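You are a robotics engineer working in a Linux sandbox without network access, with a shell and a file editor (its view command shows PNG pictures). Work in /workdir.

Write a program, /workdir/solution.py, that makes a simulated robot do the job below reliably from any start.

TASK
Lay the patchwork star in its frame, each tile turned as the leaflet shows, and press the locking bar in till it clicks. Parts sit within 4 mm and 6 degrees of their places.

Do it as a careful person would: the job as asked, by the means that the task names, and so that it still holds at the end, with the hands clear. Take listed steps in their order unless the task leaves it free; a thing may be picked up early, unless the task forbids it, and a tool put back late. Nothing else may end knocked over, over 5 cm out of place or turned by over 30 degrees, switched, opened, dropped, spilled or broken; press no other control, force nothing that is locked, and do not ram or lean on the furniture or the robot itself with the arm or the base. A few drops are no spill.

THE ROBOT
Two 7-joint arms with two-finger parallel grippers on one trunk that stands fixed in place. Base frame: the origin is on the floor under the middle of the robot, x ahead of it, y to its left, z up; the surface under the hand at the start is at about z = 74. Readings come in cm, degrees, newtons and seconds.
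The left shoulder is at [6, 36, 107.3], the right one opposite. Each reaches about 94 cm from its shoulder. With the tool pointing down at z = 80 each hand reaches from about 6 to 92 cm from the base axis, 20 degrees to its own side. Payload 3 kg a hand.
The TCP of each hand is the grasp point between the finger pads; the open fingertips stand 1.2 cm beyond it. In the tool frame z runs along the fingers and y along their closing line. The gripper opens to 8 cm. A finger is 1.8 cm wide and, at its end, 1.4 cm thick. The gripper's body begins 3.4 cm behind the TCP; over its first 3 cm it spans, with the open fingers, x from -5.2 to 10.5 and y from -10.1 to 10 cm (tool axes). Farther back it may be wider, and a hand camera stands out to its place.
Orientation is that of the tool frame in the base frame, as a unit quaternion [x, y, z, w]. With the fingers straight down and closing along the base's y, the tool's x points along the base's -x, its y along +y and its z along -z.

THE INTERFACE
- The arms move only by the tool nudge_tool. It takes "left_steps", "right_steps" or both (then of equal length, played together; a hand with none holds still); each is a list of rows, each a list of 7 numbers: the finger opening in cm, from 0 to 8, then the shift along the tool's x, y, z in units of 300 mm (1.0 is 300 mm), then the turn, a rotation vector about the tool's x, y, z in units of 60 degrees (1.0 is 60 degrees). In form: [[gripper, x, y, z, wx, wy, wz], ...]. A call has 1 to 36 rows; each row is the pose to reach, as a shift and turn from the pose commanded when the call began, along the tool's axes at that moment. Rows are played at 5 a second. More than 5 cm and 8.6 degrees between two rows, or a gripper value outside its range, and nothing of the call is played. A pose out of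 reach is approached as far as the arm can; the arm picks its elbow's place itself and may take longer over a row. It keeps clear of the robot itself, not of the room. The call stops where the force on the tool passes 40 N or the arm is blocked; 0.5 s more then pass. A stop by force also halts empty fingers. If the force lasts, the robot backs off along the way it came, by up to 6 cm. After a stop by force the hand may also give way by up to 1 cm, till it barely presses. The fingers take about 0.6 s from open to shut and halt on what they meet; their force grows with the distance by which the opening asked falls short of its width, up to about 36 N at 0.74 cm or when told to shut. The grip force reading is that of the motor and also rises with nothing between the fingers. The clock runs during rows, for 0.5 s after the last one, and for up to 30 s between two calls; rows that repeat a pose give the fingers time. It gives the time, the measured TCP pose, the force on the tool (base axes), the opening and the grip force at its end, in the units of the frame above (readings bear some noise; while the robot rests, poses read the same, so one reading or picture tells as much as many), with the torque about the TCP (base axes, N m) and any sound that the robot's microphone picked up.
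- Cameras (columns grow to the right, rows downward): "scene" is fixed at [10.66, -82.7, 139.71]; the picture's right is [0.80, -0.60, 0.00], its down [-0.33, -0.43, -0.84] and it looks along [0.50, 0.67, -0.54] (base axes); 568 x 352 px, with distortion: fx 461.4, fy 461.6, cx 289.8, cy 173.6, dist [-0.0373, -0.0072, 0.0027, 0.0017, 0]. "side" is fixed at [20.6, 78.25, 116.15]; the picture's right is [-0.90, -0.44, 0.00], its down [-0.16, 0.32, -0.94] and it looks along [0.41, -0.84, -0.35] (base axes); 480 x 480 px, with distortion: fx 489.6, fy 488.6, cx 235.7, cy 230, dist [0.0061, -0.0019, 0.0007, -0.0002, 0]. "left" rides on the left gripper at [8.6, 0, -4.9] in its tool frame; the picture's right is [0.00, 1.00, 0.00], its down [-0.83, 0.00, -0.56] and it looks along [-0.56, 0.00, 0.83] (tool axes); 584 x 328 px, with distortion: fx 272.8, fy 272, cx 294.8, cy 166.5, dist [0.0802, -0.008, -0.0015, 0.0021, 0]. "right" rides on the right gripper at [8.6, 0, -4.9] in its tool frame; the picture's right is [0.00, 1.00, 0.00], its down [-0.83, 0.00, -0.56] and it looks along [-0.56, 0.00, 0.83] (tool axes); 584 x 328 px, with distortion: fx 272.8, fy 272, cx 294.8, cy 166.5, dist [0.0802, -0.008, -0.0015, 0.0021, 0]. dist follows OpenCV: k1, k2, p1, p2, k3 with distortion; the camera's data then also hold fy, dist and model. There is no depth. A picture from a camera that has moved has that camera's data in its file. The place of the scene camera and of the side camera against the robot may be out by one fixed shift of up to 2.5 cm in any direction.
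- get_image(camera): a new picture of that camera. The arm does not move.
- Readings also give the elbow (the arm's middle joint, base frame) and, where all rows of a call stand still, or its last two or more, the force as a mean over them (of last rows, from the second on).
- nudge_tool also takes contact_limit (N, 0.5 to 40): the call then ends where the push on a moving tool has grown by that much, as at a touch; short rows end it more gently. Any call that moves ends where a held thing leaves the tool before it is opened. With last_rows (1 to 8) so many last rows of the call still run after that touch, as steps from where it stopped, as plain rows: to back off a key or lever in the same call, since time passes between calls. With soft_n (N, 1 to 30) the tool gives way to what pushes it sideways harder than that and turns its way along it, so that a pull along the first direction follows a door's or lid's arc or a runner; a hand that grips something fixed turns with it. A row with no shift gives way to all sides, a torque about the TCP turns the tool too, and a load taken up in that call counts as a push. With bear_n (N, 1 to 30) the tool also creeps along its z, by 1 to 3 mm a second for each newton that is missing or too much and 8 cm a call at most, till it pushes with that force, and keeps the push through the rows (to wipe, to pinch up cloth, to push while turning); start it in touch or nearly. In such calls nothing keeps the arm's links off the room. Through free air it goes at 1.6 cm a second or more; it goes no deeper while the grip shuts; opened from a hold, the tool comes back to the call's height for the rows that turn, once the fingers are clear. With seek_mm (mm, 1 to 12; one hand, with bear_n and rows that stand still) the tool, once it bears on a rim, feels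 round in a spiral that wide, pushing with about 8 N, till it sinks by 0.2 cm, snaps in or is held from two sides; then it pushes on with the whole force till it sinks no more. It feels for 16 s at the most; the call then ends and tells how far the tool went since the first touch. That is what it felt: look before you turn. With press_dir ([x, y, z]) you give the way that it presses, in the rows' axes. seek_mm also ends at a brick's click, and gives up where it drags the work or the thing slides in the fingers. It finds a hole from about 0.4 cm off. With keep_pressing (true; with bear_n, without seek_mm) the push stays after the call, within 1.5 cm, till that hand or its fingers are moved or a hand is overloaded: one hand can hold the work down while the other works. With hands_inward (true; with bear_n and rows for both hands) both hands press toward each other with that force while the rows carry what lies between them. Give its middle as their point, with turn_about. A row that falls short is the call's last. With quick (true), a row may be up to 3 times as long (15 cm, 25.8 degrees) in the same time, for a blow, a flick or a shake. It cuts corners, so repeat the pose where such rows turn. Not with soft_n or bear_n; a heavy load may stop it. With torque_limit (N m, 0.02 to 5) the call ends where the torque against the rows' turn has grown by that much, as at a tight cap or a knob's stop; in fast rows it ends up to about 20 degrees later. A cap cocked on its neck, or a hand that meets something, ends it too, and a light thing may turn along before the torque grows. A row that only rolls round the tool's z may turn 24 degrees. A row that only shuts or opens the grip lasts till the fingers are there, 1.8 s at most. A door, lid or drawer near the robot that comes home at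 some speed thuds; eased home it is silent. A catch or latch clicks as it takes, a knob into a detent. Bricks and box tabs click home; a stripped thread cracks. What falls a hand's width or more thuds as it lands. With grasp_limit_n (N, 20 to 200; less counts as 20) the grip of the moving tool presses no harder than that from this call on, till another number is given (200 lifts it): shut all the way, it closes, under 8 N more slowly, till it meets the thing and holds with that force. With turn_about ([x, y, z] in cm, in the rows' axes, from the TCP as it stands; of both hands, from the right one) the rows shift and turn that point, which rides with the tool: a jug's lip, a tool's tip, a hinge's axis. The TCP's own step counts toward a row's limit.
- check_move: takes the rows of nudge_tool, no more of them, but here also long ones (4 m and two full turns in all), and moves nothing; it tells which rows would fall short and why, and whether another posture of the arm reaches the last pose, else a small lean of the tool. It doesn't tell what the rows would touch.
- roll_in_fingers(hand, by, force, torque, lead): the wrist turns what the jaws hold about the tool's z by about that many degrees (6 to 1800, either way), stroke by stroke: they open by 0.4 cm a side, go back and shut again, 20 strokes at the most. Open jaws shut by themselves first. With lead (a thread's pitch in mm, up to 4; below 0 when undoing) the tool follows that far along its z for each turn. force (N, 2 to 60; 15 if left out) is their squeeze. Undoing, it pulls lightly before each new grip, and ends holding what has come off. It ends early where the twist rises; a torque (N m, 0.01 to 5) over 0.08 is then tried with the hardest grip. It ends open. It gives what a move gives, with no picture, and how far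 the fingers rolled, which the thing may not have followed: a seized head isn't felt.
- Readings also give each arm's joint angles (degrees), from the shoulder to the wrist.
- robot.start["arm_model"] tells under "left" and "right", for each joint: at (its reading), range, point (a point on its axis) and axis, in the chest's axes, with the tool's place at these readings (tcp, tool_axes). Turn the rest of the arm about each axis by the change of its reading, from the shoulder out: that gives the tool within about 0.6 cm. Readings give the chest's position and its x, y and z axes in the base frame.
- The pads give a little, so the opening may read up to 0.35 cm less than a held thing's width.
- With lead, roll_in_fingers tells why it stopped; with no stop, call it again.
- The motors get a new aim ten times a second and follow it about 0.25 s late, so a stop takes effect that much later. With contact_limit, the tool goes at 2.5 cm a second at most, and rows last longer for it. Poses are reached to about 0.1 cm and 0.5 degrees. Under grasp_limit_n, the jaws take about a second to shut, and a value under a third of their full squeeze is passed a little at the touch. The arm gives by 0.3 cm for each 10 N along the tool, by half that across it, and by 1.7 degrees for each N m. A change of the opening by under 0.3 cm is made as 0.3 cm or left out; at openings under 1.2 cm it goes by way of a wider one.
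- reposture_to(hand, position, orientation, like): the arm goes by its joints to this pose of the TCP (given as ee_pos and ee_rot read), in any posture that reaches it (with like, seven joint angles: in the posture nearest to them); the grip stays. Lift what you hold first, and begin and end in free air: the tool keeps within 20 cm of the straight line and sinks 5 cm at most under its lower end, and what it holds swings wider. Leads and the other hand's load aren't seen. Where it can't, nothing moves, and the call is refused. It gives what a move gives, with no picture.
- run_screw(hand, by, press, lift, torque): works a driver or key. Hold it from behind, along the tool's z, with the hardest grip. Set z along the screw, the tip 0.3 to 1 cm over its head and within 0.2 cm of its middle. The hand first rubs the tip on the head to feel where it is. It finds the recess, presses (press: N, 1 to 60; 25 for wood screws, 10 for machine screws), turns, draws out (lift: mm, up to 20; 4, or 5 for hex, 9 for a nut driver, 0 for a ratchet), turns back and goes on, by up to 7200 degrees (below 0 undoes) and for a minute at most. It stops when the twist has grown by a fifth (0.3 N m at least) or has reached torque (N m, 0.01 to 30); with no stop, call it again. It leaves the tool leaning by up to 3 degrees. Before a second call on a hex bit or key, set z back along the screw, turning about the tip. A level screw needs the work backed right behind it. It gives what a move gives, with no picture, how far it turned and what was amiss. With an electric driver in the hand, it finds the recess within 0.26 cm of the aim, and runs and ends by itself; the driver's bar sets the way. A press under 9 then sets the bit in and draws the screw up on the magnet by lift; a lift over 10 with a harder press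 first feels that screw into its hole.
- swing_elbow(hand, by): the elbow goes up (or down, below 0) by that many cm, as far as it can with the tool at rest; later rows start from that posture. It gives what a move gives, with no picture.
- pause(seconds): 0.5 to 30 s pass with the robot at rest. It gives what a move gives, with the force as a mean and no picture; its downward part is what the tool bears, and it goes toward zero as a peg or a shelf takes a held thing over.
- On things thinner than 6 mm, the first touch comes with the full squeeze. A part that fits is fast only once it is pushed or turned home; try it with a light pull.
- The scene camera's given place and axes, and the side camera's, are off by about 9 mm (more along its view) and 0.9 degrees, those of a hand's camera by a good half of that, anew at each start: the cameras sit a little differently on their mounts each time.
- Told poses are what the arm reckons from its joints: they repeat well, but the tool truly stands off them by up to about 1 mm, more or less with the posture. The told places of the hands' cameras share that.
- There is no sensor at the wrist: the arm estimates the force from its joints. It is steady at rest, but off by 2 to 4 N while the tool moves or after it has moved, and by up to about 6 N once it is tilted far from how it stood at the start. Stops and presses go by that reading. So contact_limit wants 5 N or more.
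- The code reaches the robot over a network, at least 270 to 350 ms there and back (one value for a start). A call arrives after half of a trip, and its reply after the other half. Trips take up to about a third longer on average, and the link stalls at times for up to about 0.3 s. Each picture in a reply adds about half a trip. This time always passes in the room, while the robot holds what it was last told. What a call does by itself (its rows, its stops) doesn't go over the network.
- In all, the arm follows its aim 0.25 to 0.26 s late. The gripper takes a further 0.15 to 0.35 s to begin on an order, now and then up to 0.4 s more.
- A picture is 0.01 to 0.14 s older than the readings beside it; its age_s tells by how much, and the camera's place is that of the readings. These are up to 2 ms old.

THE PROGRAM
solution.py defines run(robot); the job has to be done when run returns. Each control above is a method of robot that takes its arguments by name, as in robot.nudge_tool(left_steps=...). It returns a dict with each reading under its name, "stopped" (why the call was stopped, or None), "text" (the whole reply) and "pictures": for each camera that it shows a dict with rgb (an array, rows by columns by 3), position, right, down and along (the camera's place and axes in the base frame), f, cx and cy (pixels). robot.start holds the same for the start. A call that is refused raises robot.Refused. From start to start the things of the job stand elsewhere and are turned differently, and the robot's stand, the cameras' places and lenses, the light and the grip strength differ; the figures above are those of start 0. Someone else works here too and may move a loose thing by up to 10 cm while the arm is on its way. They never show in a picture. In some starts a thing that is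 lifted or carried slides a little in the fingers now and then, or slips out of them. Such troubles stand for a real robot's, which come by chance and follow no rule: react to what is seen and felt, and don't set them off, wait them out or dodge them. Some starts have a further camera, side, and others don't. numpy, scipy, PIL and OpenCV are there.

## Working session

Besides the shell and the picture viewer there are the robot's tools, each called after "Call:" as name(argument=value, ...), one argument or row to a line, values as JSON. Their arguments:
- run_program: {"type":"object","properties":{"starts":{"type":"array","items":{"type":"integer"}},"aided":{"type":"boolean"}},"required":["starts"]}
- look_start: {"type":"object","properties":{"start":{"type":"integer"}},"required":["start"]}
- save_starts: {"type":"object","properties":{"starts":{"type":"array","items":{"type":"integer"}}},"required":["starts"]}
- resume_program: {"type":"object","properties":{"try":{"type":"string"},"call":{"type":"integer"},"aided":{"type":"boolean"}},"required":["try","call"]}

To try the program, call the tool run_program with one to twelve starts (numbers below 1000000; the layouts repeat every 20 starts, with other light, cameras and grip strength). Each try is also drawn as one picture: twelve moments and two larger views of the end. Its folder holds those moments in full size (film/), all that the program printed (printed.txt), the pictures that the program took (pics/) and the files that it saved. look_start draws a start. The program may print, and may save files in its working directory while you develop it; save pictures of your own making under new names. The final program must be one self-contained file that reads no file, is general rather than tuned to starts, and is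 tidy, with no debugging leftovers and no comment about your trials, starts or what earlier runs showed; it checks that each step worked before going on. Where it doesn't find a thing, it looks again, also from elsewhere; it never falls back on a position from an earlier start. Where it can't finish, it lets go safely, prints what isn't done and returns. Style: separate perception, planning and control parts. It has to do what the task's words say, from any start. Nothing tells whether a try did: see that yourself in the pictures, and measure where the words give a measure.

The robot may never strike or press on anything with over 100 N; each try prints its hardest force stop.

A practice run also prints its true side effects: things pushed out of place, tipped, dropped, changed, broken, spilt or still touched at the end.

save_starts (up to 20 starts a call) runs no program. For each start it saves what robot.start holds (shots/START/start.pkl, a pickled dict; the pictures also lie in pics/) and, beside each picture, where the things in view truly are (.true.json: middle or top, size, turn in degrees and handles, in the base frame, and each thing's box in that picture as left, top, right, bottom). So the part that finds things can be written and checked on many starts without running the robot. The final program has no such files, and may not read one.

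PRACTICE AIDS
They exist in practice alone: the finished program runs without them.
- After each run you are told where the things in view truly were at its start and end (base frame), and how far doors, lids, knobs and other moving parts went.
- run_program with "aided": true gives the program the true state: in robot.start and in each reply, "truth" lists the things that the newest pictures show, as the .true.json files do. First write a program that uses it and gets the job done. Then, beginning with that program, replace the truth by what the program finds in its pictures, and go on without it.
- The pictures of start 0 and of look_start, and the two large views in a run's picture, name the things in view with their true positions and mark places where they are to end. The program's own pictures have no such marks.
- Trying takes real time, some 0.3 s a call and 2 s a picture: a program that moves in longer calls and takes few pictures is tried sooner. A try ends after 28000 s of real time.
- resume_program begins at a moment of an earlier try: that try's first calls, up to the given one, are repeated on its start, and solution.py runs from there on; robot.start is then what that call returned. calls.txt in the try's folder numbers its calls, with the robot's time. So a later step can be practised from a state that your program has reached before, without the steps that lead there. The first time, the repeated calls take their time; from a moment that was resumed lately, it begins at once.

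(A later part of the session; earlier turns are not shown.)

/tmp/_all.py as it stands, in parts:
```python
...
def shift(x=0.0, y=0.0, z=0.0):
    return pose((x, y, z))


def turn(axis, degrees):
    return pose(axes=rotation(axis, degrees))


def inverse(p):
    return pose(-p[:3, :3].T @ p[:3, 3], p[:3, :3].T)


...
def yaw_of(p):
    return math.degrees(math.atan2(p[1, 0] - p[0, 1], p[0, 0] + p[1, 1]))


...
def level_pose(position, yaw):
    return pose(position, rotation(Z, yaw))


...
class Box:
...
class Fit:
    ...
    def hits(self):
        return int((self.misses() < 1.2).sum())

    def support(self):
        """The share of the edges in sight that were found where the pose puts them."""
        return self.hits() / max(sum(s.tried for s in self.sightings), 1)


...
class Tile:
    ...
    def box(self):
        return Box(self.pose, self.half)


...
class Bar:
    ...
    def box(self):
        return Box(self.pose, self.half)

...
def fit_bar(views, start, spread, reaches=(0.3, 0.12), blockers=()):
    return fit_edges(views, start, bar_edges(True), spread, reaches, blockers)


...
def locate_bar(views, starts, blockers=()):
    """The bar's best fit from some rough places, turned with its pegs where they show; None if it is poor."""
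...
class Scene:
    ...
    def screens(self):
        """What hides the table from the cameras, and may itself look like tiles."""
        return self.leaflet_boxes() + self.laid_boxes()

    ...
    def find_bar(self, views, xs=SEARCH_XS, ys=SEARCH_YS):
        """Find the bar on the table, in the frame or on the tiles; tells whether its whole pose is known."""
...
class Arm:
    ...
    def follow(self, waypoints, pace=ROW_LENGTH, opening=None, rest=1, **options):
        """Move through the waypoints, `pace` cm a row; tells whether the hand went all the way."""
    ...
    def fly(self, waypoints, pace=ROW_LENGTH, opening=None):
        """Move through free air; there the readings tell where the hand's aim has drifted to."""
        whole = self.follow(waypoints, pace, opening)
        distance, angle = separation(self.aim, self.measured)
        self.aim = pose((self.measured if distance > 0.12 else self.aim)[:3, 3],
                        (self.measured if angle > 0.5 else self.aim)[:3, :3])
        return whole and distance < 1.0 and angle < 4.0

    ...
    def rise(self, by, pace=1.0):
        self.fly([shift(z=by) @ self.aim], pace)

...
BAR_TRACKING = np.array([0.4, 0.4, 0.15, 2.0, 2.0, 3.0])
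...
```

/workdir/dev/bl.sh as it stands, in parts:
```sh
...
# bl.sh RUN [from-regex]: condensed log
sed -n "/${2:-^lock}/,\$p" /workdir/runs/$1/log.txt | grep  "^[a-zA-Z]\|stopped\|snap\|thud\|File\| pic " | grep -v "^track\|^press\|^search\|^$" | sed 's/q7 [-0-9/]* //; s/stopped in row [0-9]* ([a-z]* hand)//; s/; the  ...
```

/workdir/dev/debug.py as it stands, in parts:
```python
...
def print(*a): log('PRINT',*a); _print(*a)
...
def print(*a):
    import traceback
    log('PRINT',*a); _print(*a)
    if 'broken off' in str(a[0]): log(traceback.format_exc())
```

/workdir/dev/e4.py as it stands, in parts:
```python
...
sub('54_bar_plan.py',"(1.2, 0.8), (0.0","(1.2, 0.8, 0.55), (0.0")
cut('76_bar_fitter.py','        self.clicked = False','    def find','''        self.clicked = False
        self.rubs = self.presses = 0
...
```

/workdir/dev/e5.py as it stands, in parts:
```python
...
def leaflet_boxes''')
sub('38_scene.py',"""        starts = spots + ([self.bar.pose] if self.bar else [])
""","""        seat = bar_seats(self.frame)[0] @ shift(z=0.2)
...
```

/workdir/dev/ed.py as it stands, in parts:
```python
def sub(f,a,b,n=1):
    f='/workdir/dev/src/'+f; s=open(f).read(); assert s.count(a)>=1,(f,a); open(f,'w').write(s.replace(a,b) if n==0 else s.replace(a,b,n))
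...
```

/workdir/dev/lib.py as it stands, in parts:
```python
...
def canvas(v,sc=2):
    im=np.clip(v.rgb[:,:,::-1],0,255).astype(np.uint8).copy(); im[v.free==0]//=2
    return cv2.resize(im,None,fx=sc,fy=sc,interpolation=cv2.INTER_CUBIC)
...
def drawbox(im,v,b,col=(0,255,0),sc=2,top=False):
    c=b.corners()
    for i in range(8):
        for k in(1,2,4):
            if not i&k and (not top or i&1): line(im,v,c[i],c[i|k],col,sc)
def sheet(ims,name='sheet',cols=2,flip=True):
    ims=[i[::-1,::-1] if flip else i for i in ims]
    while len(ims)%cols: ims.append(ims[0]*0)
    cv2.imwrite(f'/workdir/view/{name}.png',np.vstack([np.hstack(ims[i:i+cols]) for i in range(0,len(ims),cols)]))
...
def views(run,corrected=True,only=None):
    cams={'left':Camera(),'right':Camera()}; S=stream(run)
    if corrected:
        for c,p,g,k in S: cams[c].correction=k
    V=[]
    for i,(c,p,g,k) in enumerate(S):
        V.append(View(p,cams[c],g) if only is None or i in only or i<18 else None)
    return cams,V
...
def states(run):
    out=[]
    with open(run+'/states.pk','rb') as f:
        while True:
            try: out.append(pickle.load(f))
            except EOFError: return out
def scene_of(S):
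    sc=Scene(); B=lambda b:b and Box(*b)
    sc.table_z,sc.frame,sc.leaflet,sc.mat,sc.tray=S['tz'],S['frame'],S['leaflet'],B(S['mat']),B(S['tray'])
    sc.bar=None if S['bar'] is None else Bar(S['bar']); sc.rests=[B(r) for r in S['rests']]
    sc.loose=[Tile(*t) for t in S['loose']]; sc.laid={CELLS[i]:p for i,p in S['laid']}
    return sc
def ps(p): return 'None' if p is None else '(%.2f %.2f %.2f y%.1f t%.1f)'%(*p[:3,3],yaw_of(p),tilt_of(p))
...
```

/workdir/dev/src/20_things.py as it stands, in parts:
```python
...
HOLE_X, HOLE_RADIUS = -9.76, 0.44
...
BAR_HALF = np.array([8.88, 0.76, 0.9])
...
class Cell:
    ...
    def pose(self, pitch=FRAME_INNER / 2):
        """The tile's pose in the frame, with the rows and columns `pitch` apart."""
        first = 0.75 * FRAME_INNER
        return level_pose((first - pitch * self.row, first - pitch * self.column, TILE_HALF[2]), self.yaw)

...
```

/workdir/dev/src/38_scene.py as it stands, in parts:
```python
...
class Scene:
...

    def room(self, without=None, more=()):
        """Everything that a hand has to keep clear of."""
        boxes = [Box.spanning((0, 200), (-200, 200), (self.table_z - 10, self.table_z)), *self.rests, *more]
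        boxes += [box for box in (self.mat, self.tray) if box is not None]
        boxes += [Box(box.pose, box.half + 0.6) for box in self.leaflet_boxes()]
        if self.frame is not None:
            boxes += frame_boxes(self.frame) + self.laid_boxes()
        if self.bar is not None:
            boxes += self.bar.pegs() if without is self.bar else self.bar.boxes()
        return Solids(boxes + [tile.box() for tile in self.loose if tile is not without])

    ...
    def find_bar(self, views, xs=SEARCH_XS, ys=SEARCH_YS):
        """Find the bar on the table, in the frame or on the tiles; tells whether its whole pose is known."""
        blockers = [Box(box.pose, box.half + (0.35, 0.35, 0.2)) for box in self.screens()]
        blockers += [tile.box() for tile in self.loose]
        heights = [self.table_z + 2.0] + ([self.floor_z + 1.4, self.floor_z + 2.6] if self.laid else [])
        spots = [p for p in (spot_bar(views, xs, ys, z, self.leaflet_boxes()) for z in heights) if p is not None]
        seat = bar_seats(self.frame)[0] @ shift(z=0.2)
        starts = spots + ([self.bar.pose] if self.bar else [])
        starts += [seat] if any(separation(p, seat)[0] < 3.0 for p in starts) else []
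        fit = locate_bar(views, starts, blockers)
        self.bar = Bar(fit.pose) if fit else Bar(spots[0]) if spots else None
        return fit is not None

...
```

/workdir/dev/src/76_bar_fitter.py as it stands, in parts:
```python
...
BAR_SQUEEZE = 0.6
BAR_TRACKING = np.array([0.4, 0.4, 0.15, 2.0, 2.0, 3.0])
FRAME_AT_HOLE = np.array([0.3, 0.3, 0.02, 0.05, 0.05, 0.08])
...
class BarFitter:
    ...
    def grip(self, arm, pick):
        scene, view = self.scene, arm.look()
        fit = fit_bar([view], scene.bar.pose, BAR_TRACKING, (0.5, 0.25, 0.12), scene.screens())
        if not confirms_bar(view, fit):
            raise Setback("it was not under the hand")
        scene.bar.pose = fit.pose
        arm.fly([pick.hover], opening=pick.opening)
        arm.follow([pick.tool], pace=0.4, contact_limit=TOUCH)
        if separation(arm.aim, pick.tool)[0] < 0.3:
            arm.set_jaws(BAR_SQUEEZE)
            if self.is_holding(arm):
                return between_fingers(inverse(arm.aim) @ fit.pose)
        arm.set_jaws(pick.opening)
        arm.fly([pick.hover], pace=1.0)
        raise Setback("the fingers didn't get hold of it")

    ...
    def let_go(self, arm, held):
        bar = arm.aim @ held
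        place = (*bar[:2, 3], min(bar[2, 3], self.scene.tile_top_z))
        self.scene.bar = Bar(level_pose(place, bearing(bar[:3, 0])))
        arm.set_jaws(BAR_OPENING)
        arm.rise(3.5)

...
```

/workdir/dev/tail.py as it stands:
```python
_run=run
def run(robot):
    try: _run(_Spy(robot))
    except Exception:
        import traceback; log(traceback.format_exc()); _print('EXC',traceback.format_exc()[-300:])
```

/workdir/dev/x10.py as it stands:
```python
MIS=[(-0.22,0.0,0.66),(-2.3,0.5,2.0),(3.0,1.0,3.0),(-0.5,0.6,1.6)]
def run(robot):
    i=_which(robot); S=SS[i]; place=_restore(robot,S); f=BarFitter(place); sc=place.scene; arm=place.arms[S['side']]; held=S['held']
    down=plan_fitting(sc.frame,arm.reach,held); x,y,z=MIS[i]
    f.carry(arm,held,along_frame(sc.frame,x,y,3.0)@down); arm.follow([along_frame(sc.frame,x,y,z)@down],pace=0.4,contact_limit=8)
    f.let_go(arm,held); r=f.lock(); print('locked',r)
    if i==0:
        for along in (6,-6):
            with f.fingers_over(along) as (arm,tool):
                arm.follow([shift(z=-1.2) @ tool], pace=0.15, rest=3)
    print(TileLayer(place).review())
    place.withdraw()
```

```bash
cd /workdir; grep -A7 "^approach" runs/014_start16/log.txt | sed 's/q7 [-0-9/]* //' | cut -c1-170 | sed -n '1,17p;43,54p'; cat > dev/t23.py <<'E'
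from lib import *
run='/workdir/runs/014_start16'; cams,V=views(run); sc=scene_of(states(run)[0][2]); sc.find_bar(V[:3]); ims=[]
for n in (3,7,19,23):
    v=V[n]; f=fit_bar([v], sc.bar.pose, BAR_TRACKING, (0.5, 0.25, 0.12), sc.screens()); print(n,ps(f.pose),f.pose[:3,2],f.hits(),f.support())
    im=canvas(v,2); drawbox(im,v,Box(f.pose,BAR_HALF)); ims.append(im[:,300:900])
sheet(ims,cols=4,flip=False)
E
cd dev; python3 t23.py
```

```text
approach -> left bar (61.92 1.72 77.47 y-89.6 t0.9) cost 0.0 open 2.8 grip [-1.5  0.   1.7]
  #17 pic 3 left
  #18 950s l (61.80 2.80 84.80 y-90 t7) e [ 0.05 -0.08  0.03] 0.1 F [ 1.2 -1.8 -0.6] gap 2.82/2.8  
  #19 953s l (61.95 3.31 80.33 y-90 t7) e [-0.02 -0.05 -0.04] 0.1 F [ 2.5 -0.7  2.3] gap 2.82/2.8  
  #20 955s l (61.95 3.31 80.33 y-90 t7) e [-0.02 -0.04 -0.05] 0.1 F [ 2.5 -0.8  2.3] gap 0.63/0.6  
  #21 956s l (61.95 3.31 80.33 y-90 t7) e [-0.02 -0.04 -0.05] 0.1 F [ 2.6 -0.8  2.3] gap 2.82/2.8  
  #22 958s l (61.80 2.80 84.80 y-90 t7) e [-0.02 -0.09 -0.04] 0.1 F [1.8 0.8 1. ] gap 2.82/2.8  
PRINT the locking bar: the fingers didn't get hold of it
--
approach -> left bar (61.96 1.71 77.49 y-89.6 t2.2) cost 0.0 open 2.8 grip [-1.5  0.   1.7]
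  #34 pic 7 left
  #35 998s l (61.40 2.85 84.58 y-90 t8) e [ 0.01  0.02 -0.04] 0.3 F [ 0.2 -1.5 -1.6] gap 2.85/2.8  
  #36 1001s l (61.86 3.29 80.13 y-90 t8) e [-0.08  0.09 -0.01] 0.3 F [ 1.4 -1.3 -0.1] gap 2.85/2.8  
  #37 1003s l (61.86 3.29 80.13 y-90 t8) e [ 0.02  0.06 -0.01] 0.3 F [ 1.1 -2.  -0.1] gap 0.69/0.6  
  #38 1004s l (61.86 3.29 80.13 y-90 t8) e [ 0.02  0.06 -0.01] 0.3 F [ 1.1 -1.8  0. ] gap 2.79/2.8  
  #39 1006s l (61.40 2.85 84.58 y-90 t8) e [-0.07  0.08 -0.03] 0.3 F [ 1.1 -0.9 -0.3] gap 2.79/2.8  
PRINT the locking bar: the fingers didn't get hold of it
  #91 pic 21 left
  #93 1154s l (60.79 1.70 87.30 y1 t8) e [0.02 0.04 0.04] 0.1 F [ 1.4 -1.4  0.2] gap 8.01/8.0  
--
approach -> right bar (61.97 1.72 77.46 y-89.6 t2.3) cost 0.1 open 2.8 grip [1.5 0.  1.7]
  #99 pic 23 right
  #100 1186s r (61.61 0.04 83.72 y90 t2) e [ 0.03  0.04 -0.05] 0.2 F [0.4 0.5 0.6] gap 2.88/2.8  
  #101 1190s r (61.73 0.13 79.22 y90 t2) e [-0.03  0.1   0.02] 0.2 F [0.1 0.1 1.8] gap 2.88/2.8  
  #102 1191s r (61.73 0.13 79.22 y90 t2) e [-0.03  0.1   0.03] 0.2 F [0.3 0.  1.8] gap 1.47/0.6  
  #103 1193s r (61.73 0.13 81.45 y90 t2) e [-0.01  0.13 -0.  ] 0.2 F [0.5 0.5 0.3] gap 1.47/0.6  
fit STATE #103 [-1.5  0.   1.7] z-axis [-0.  0. -1.] x-axis [ 1. -0. -0.]
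  #105 1195s r (60.32 -0.43 80.39 y90 t0) e [ 0.03 -0.07 -0.02] 0.2 F [1.1 0.4 2. ] gap 1.47/0.6  
3 (62.02 2.04 78.55 y-90.0 t7.4) [-0.05 -0.12  0.99] 19 0.7037037037037037
7 (62.02 1.96 78.31 y-90.1 t7.5) [-0.09 -0.1   0.99] 17 0.5483870967741935
19 (61.97 2.01 78.45 y-89.7 t8.3) [-0.1  -0.11  0.99] 21 0.65625
23 (61.75 1.67 77.55 y-89.5 t1.2) [-0.   -0.02  1.  ] 24 1.0
```

View /workdir/view/sheet.png

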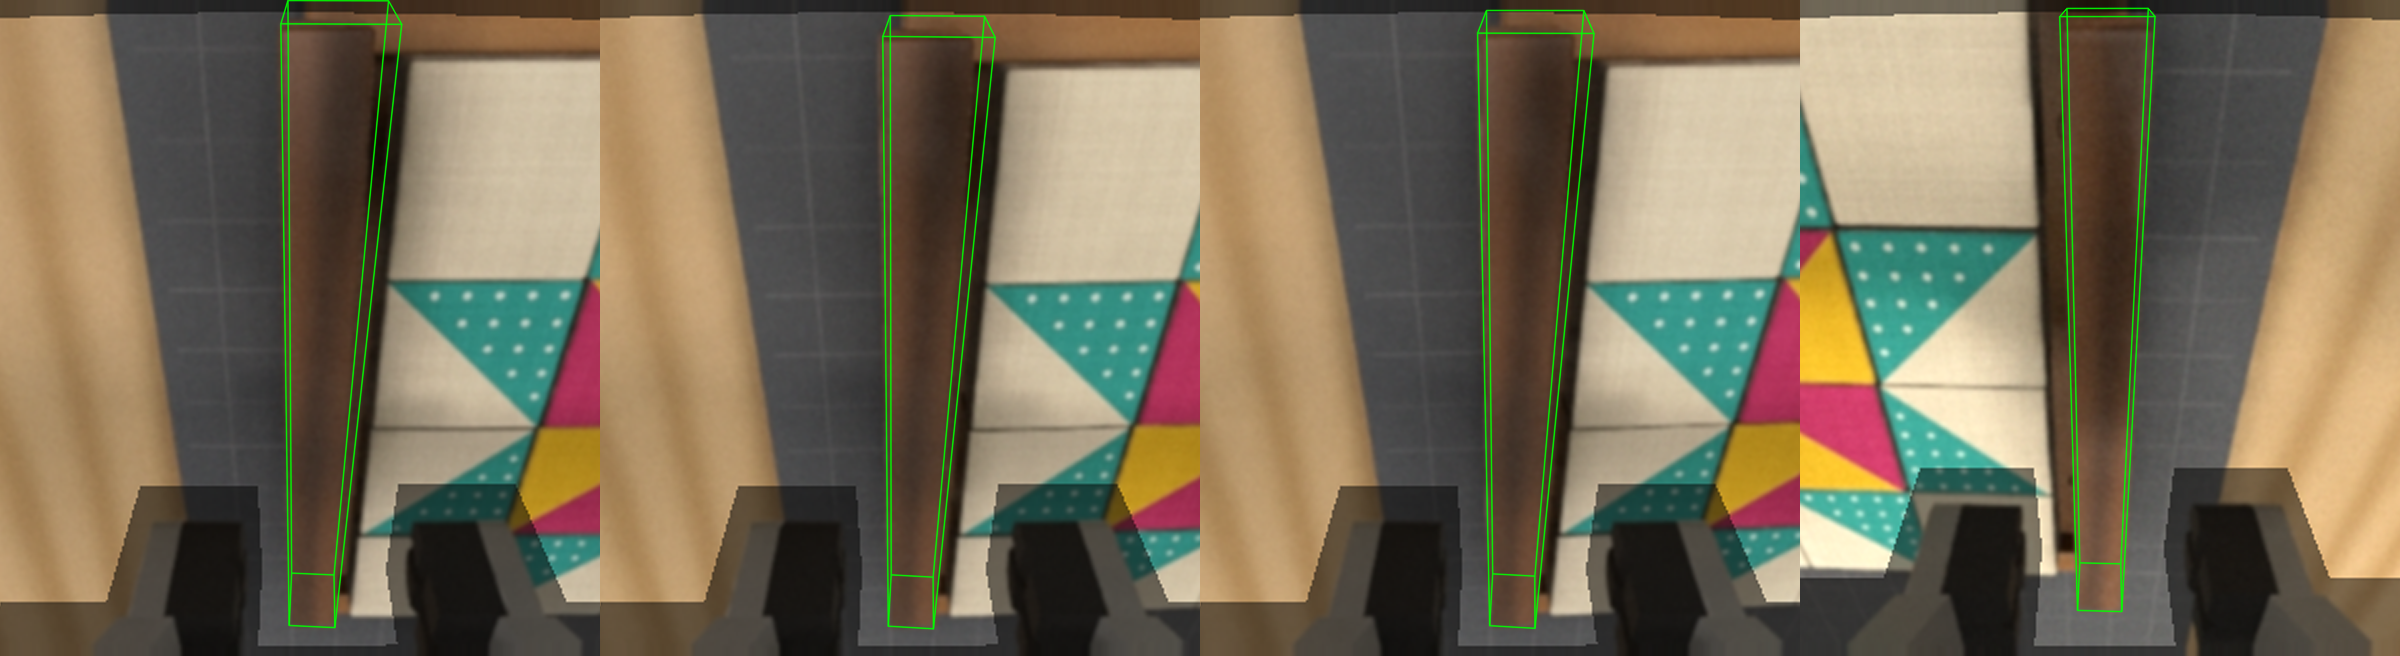

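```bash
cd /workdir/dev; python3 - <<'E'
from ed import *
sub('76_bar_fitter.py',"np.array([0.4, 0.4, 0.15, 2.0, 2.0, 3.0])","np.array([0.2, 0.2, 0.005, 0.02, 0.02, 0.5])")
sub('76_bar_fitter.py',"(0.5, 0.25, 0.12), scene.screens())","(0.3, 0.12), scene.bar_screens())")
sub('38_scene.py',"""        blockers = [Box(box.pose, box.half + (0.35, 0.35, 0.2)) for box in self.screens()]
        blockers += [tile.box() for tile in self.loose]
""","")
sub('38_scene.py',"locate_bar(views, starts, blockers)","locate_bar(views, starts, self.bar_screens())")
sub('38_scene.py',"    def room(self",'''    def bar_screens(self):
        """What hides the bar; the dark gap beside the laid tiles passes for its wood and is left out too."""
        wider = [Box(box.pose, box.half + (0.35, 0.35, 0.2)) for box in self.screens()]
        return wider + [tile.box() for tile in self.loose]

    def room(self''')
E
python3 - <<'E'
s=open('/workdir/dev/x10.py').read()
s=s.replace("MIS=[(-0.22,0.0,0.66),(-2.3,0.5,2.0),(3.0,1.0,3.0),(-0.5,0.6,1.6)]","MIS=[(-0.45,0.0,0.66),(-2.3,0.5,2.0),(3.0,1.0,3.0),(-0.5,0.6,1.6)]").replace("if i==0:","if 0:")
s=s.replace("    f.let_go(arm,held)","""    if i==3:
        b=arm.aim@held; seat=sc.frame@level_pose((HOLE_X-0.15,0,1.1),yaw_of(inverse(sc.frame)@b))
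        for sg in (1,-1):
            p=seat@turn(X,sg*75); t=p@inverse(held)
            if t[0,2]>0: break
        arm.rise(4); arm.fly([shift(x=-4,z=6)@b@inverse(held)]); arm.fly([shift(z=5)@seat@turn(X,sg*40)@inverse(held)]); arm.follow([shift(z=0.5)@seat@turn(X,sg*40)@inverse(held)],pace=0.4,contact_limit=8)
    f.let_go(arm,held)""")
open('/workdir/dev/x10.py','w').write(s)
E
cd ..; dev/build.sh dev/debug.py dev/st.py dev/x10.py dev/tail.py
```

```text
2680 solution.py
```

Call:
resume_program(
  try="012_start9",
  call=508,
)

```text
start 9: the program ran to its end; ended at 1018 s after 48 calls; force stops 0; side effects: none; picture: runs/015_start9/film.png
truly, at the start (base frame, cm): plain tile middle [50.6, -14.9, 75.5], turned 171.0 degrees; star point tile middle [66.7, 13.8, 75.9], turned -28.0 degrees; star point tile middle [65.7, -34.7, 75.9], turned 18.0 degrees; plain tile middle [58.4, 19.0, 75.9], turned 148.0 degrees; star point tile middle [69.1, 32.7, 75.9], turned -112.0 degrees; pinwheel tile middle [58.4, -40.9, 75.9], turned -57.0 degrees; pinwheel tile middle [78.7, 33.8, 75.9], turned 180.0 degrees; star point tile middle [75.9, -25.9, 75.9], turned -4.0 degrees; star point tile middle [84.8, 22.7, 75.4], turned -7.0 degrees; pinwheel tile middle [76.2, 15.3, 75.9], turned 126.0 degrees; pinwheel tile middle [65.9, -43.1, 75.9], turned -78.0 degrees; star point tile middle [67.2, -25.9, 75.9], turned 175.0 degrees; plain tile middle [82.8, -34.5, 75.8], turned -119.0 degrees; star point tile middle [65.5, 6.5, 75.9], turned -9.0 degrees; star point tile middle [75.2, -32.5, 75.9], turned 82.0 degrees; plain tile middle [56.1, -26.2, 75.9], turned 83.0 degrees
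truly, at the end (base frame, cm): plain tile middle [74.0, -2.2, 76.7], turned -90.0 degrees; star point tile middle [69.6, -2.2, 76.7], turned -90.0 degrees; star point tile middle [69.7, -15.6, 76.7], turned 0.0 degrees; plain tile middle [60.8, -2.2, 76.7], turned -180.0 degrees; star point tile middle [65.2, -2.2, 76.7], turned -180.0 degrees; pinwheel tile middle [69.7, -6.6, 76.7], turned 90.0 degrees; pinwheel tile middle [69.7, -11.1, 76.7], turned 0.0 degrees; star point tile middle [65.3, -15.5, 76.7], turned 90.0 degrees; star point tile middle [60.9, -11.1, 76.7], turned -90.0 degrees; pinwheel tile middle [65.2, -6.6, 76.7], turned -180.0 degrees; pinwheel tile middle [65.3, -11.1, 76.7], turned -90.0 degrees; star point tile middle [74.1, -11.1, 76.7], turned 180.0 degrees; plain tile middle [60.9, -15.5, 76.7], turned -90.0 degrees; star point tile middle [74.1, -6.6, 76.7], turned 90.0 degrees; star point tile middle [60.8, -6.6, 76.7], turned 0.0 degrees; plain tile middle [74.1, -15.6, 76.7], turned 90.0 degrees
locked True
[]
```

Call:
resume_program(
  try="012_start16",
  call=530,
)

```text
start 16: the program ran to its end; ended at 2035 s after 567 calls; force stops 0; side effects: none; picture: runs/016_start16/film.png
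truly, at the start (base frame, cm): plain tile middle [56.3, -8.7, 75.6], turned -18.0 degrees; star point tile middle [73.4, 18.9, 75.9], turned 51.0 degrees; star point tile middle [75.6, -41.5, 75.9], turned -38.0 degrees; plain tile middle [56.0, 6.8, 75.6], turned 139.0 degrees; star point tile middle [81.2, 18.0, 75.9], turned -147.0 degrees; pinwheel tile middle [64.4, -34.4, 75.9], turned -164.0 degrees; pinwheel tile middle [77.0, 43.1, 75.9], turned -60.0 degrees; star point tile middle [80.9, -15.9, 75.9], turned -4.0 degrees; star point tile middle [80.6, 26.2, 75.9], turned -4.0 degrees; pinwheel tile middle [86.5, 42.2, 75.9], turned -111.0 degrees; pinwheel tile middle [72.1, -32.0, 75.9], turned -176.0 degrees; star point tile middle [72.2, -15.9, 75.9], turned 175.0 degrees; plain tile middle [79.2, -26.4, 75.9], turned -129.0 degrees; star point tile middle [77.6, 35.1, 75.9], turned 27.0 degrees; star point tile middle [72.4, -23.9, 75.9], turned 3.0 degrees; plain tile middle [58.7, 16.7, 75.9], turned -22.0 degrees
truly, at the end (base frame, cm): plain tile middle [79.0, 7.8, 76.7], turned -90.0 degrees; star point tile middle [79.0, 3.4, 76.7], turned 90.0 degrees; star point tile middle [65.8, 3.2, 76.7], turned 0.0 degrees; plain tile middle [78.9, -5.6, 76.7], turned 90.0 degrees; star point tile middle [74.4, 7.8, 76.7], turned -90.0 degrees; pinwheel tile middle [70.2, 3.3, 76.7], turned -180.0 degrees; pinwheel tile middle [74.6, 3.3, 76.7], turned 90.0 degrees; star point tile middle [70.0, -5.6, 76.7], turned 91.0 degrees; star point tile middle [65.9, -1.2, 76.7], turned -90.0 degrees; pinwheel tile middle [70.3, -1.1, 76.7], turned -90.0 degrees; pinwheel tile middle [74.7, -1.1, 76.7], turned 0.0 degrees; star point tile middle [79.1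, -1.0, 76.7], turned -180.0 degrees; plain tile middle [65.6, -5.6, 76.7], turned -90.0 degrees; star point tile middle [70.0, 7.8, 76.7], turned -180.0 degrees; star point tile middle [74.4, -5.5, 76.7], turned 0.0 degrees; plain tile middle [65.6, 7.8, 76.7], turned 0.0 degrees
the locking bar: the hands didn't meet
the locking bar: the pegs didn't find their holes
the locking bar: the hands didn't meet
the locking bar: the hands didn't meet
the locking bar: the hands didn't meet
the locking bar: the hands didn't meet
the locking bar: the hands didn't meet
the locking bar: the hands didn't meet
the locking bar: the hands didn't meet
the locking bar: the hands didn't meet
the locking bar: the hands didn't meet
the locking bar: the hands didn't meet
the locking bar: the hands didn't meet
the locking bar: the hands didn't meet
the locking bar: the hands didn't meet
the locking bar: the hands didn't meet
the locking bar: the hands didn't meet
the locking bar: the hands didn't meet
the locking bar: the hands didn't meet
the locking bar: the hands didn't meet
the locking bar: the hands didn't meet
the locking bar: the hands didn't meet
the locking bar: the hands didn't meet
the locking bar: the hands didn't meet
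locked False
[Cell(row=0, column=0, kind='plain', yaw=0), Cell(row=0, column=1, kind='star', yaw=90), Cell(row=0, column=2, kind='star', yaw=180), Cell(row=0, column=3, kind='plain', yaw=0), Cell(row=1, column=0, kind='star', yaw=270), Cell(row=1, column=1, kind='pinwheel', yaw=90), Cell(row=1, column=2, kind='pinwheel', yaw=0), Cell(row=1, column=3, kind='star', yaw=0), Cell(row=2, column=0, kind='star', yaw=180), Cell(row=2, column=1, kind='pinwheel', yaw=180), Cell(row=2, column=2, kind='pinwheel', yaw=270), Cell(row=2, column=3, kind='star', yaw=90), Cell(row=3, column=0, kind='plain', yaw=0), Cell(row=3, column=1, kind='star', yaw=0), Cell(row=3, column=2, kind='star', yaw=270), Cell(row=3, column=3, kind='plain', yaw=0)]
```

Call:
resume_program(
  try="012_start3",
  call=489,
)

```text
start 3: the program ran to its end; ended at 970 s after 65 calls; force stops 0; side effects: none; picture: runs/017_start3/film.png
truly, at the start (base frame, cm): plain tile middle [51.8, 25.5, 75.7], turned 83.0 degrees; star point tile middle [75.8, 25.0, 75.9], turned 51.0 degrees; star point tile middle [74.8, -25.3, 75.9], turned 63.0 degrees; plain tile middle [51.4, 16.5, 75.6], turned -20.0 degrees; star point tile middle [83.8, 27.2, 75.6], turned 139.0 degrees; pinwheel tile middle [52.4, -21.7, 75.9], turned -65.0 degrees; pinwheel tile middle [63.4, 37.6, 75.9], turned -111.0 degrees; star point tile middle [78.5, -18.0, 75.9], turned -100.0 degrees; star point tile middle [78.2, 42.9, 75.9], turned 81.0 degrees; pinwheel tile middle [70.4, 16.9, 75.9], turned 33.0 degrees; pinwheel tile middle [67.1, -32.0, 75.9], turned -176.0 degrees; star point tile middle [66.0, -14.3, 75.9], turned 83.0 degrees; plain tile middle [81.7, -32.5, 75.9], turned -178.0 degrees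; star point tile middle [70.9, 40.2, 75.9], turned -142.0 degrees; star point tile middle [65.1, -23.0, 75.9], turned -116.0 degrees; plain tile middle [56.5, -12.8, 75.9], turned 93.0 degrees
truly, at the end (base frame, cm): plain tile middle [60.8, -5.4, 76.7], turned -180.0 degrees; star point tile middle [69.6, -5.4, 76.7], turned 0.0 degrees; star point tile middle [65.2, -5.4, 76.7], turned 90.0 degrees; plain tile middle [74.0, -5.4, 76.7], turned 90.0 degrees; star point tile middle [60.8, -1.0, 76.7], turned -90.0 degrees; pinwheel tile middle [69.6, -1.0, 76.7], turned 0.0 degrees; pinwheel tile middle [65.2, -1.0, 76.7], turned -90.0 degrees; star point tile middle [60.6, 3.4, 76.7], turned 0.0 degrees; star point tile middle [69.6, 7.8, 76.7], turned -90.0 degrees; pinwheel tile middle [69.6, 3.4, 76.7], turned 90.0 degrees; pinwheel tile middle [65.0, 3.4, 76.7], turned -180.0 degrees; star point tile middle [74.0, 3.4, 76.7], turned 90.0 degrees; plain tile middle [60.6, 7.8, 76.7], turned -90.0 degrees; star point tile middle [74.0, -1.0, 76.7], turned -180.0 degrees; star point tile middle [65.0, 7.8, 76.7], turned -180.0 degrees; plain tile middle [74.0, 7.8, 76.7], turned 90.0 degrees
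locked True
[]
```

Call:
resume_program(
  try="012_start12",
  call=535,
)

```text
start 12: the program ran to its end; ended at 1039 s after 62 calls; force stops 0; side effects: none; picture: runs/018_start12/film.png
truly, at the start (base frame, cm): plain tile middle [52.7, -15.2, 75.9], turned 0.0 degrees; star point tile middle [73.5, 7.1, 75.9], turned -87.0 degrees; star point tile middle [78.7, -43.9, 75.9], turned 151.0 degrees; plain tile middle [50.8, -4.9, 75.5], turned 10.0 degrees; star point tile middle [67.0, 16.1, 75.9], turned 3.0 degrees; pinwheel tile middle [59.8, -25.0, 75.9], turned 34.0 degrees; pinwheel tile middle [68.8, 30.4, 75.9], turned 147.0 degrees; star point tile middle [77.9, -25.3, 75.9], turned -36.0 degrees; star point tile middle [83.8, 18.6, 75.6], turned 142.0 degrees; pinwheel tile middle [74.4, 16.9, 75.9], turned -116.0 degrees; pinwheel tile middle [67.1, -42.0, 75.9], turned -176.0 degrees; star point tile middle [67.2, -25.9, 75.9], turned 175.0 degrees; plain tile middle [75.9, -33.8, 75.9], turned -178.0 degrees; star point tile middle [84.6, 26.3, 75.5], turned -46.0 degrees; star point tile middle [67.4, -33.9, 75.9], turned 3.0 degrees; plain tile middle [58.0, -40.8, 75.9], turned 160.0 degrees
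truly, at the end (base frame, cm): plain tile middle [73.9, -2.2, 76.7], turned -90.0 degrees; star point tile middle [65.1, -2.2, 76.7], turned 180.0 degrees; star point tile middle [69.5, -15.7, 76.7], turned 0.0 degrees; plain tile middle [73.9, -15.6, 76.7], turned 90.0 degrees; star point tile middle [73.9, -6.6, 76.7], turned 90.0 degrees; pinwheel tile middle [69.5, -6.7, 76.7], turned 90.0 degrees; pinwheel tile middle [65.1, -11.0, 76.7], turned -90.0 degrees; star point tile middle [60.7, -11.1, 76.7], turned -90.0 degrees; star point tile middle [60.7, -6.6, 76.7], turned 0.0 degrees; pinwheel tile middle [65.1, -6.6, 76.7], turned 180.0 degrees; pinwheel tile middle [69.5, -11.1, 76.7], turned 0.0 degrees; star point tile middle [69.5, -2.3, 76.7], turned -90.0 degrees; plain tile middle [60.5, -2.2, 76.7], turned -90.0 degrees; star point tile middle [65.1, -15.4, 76.7], turned 90.0 degrees; star point tile middle [73.9, -11.1, 76.7], turned 180.0 degrees; plain tile middle [60.7, -15.5, 76.7], turned 180.0 degrees
locked True
[]
```

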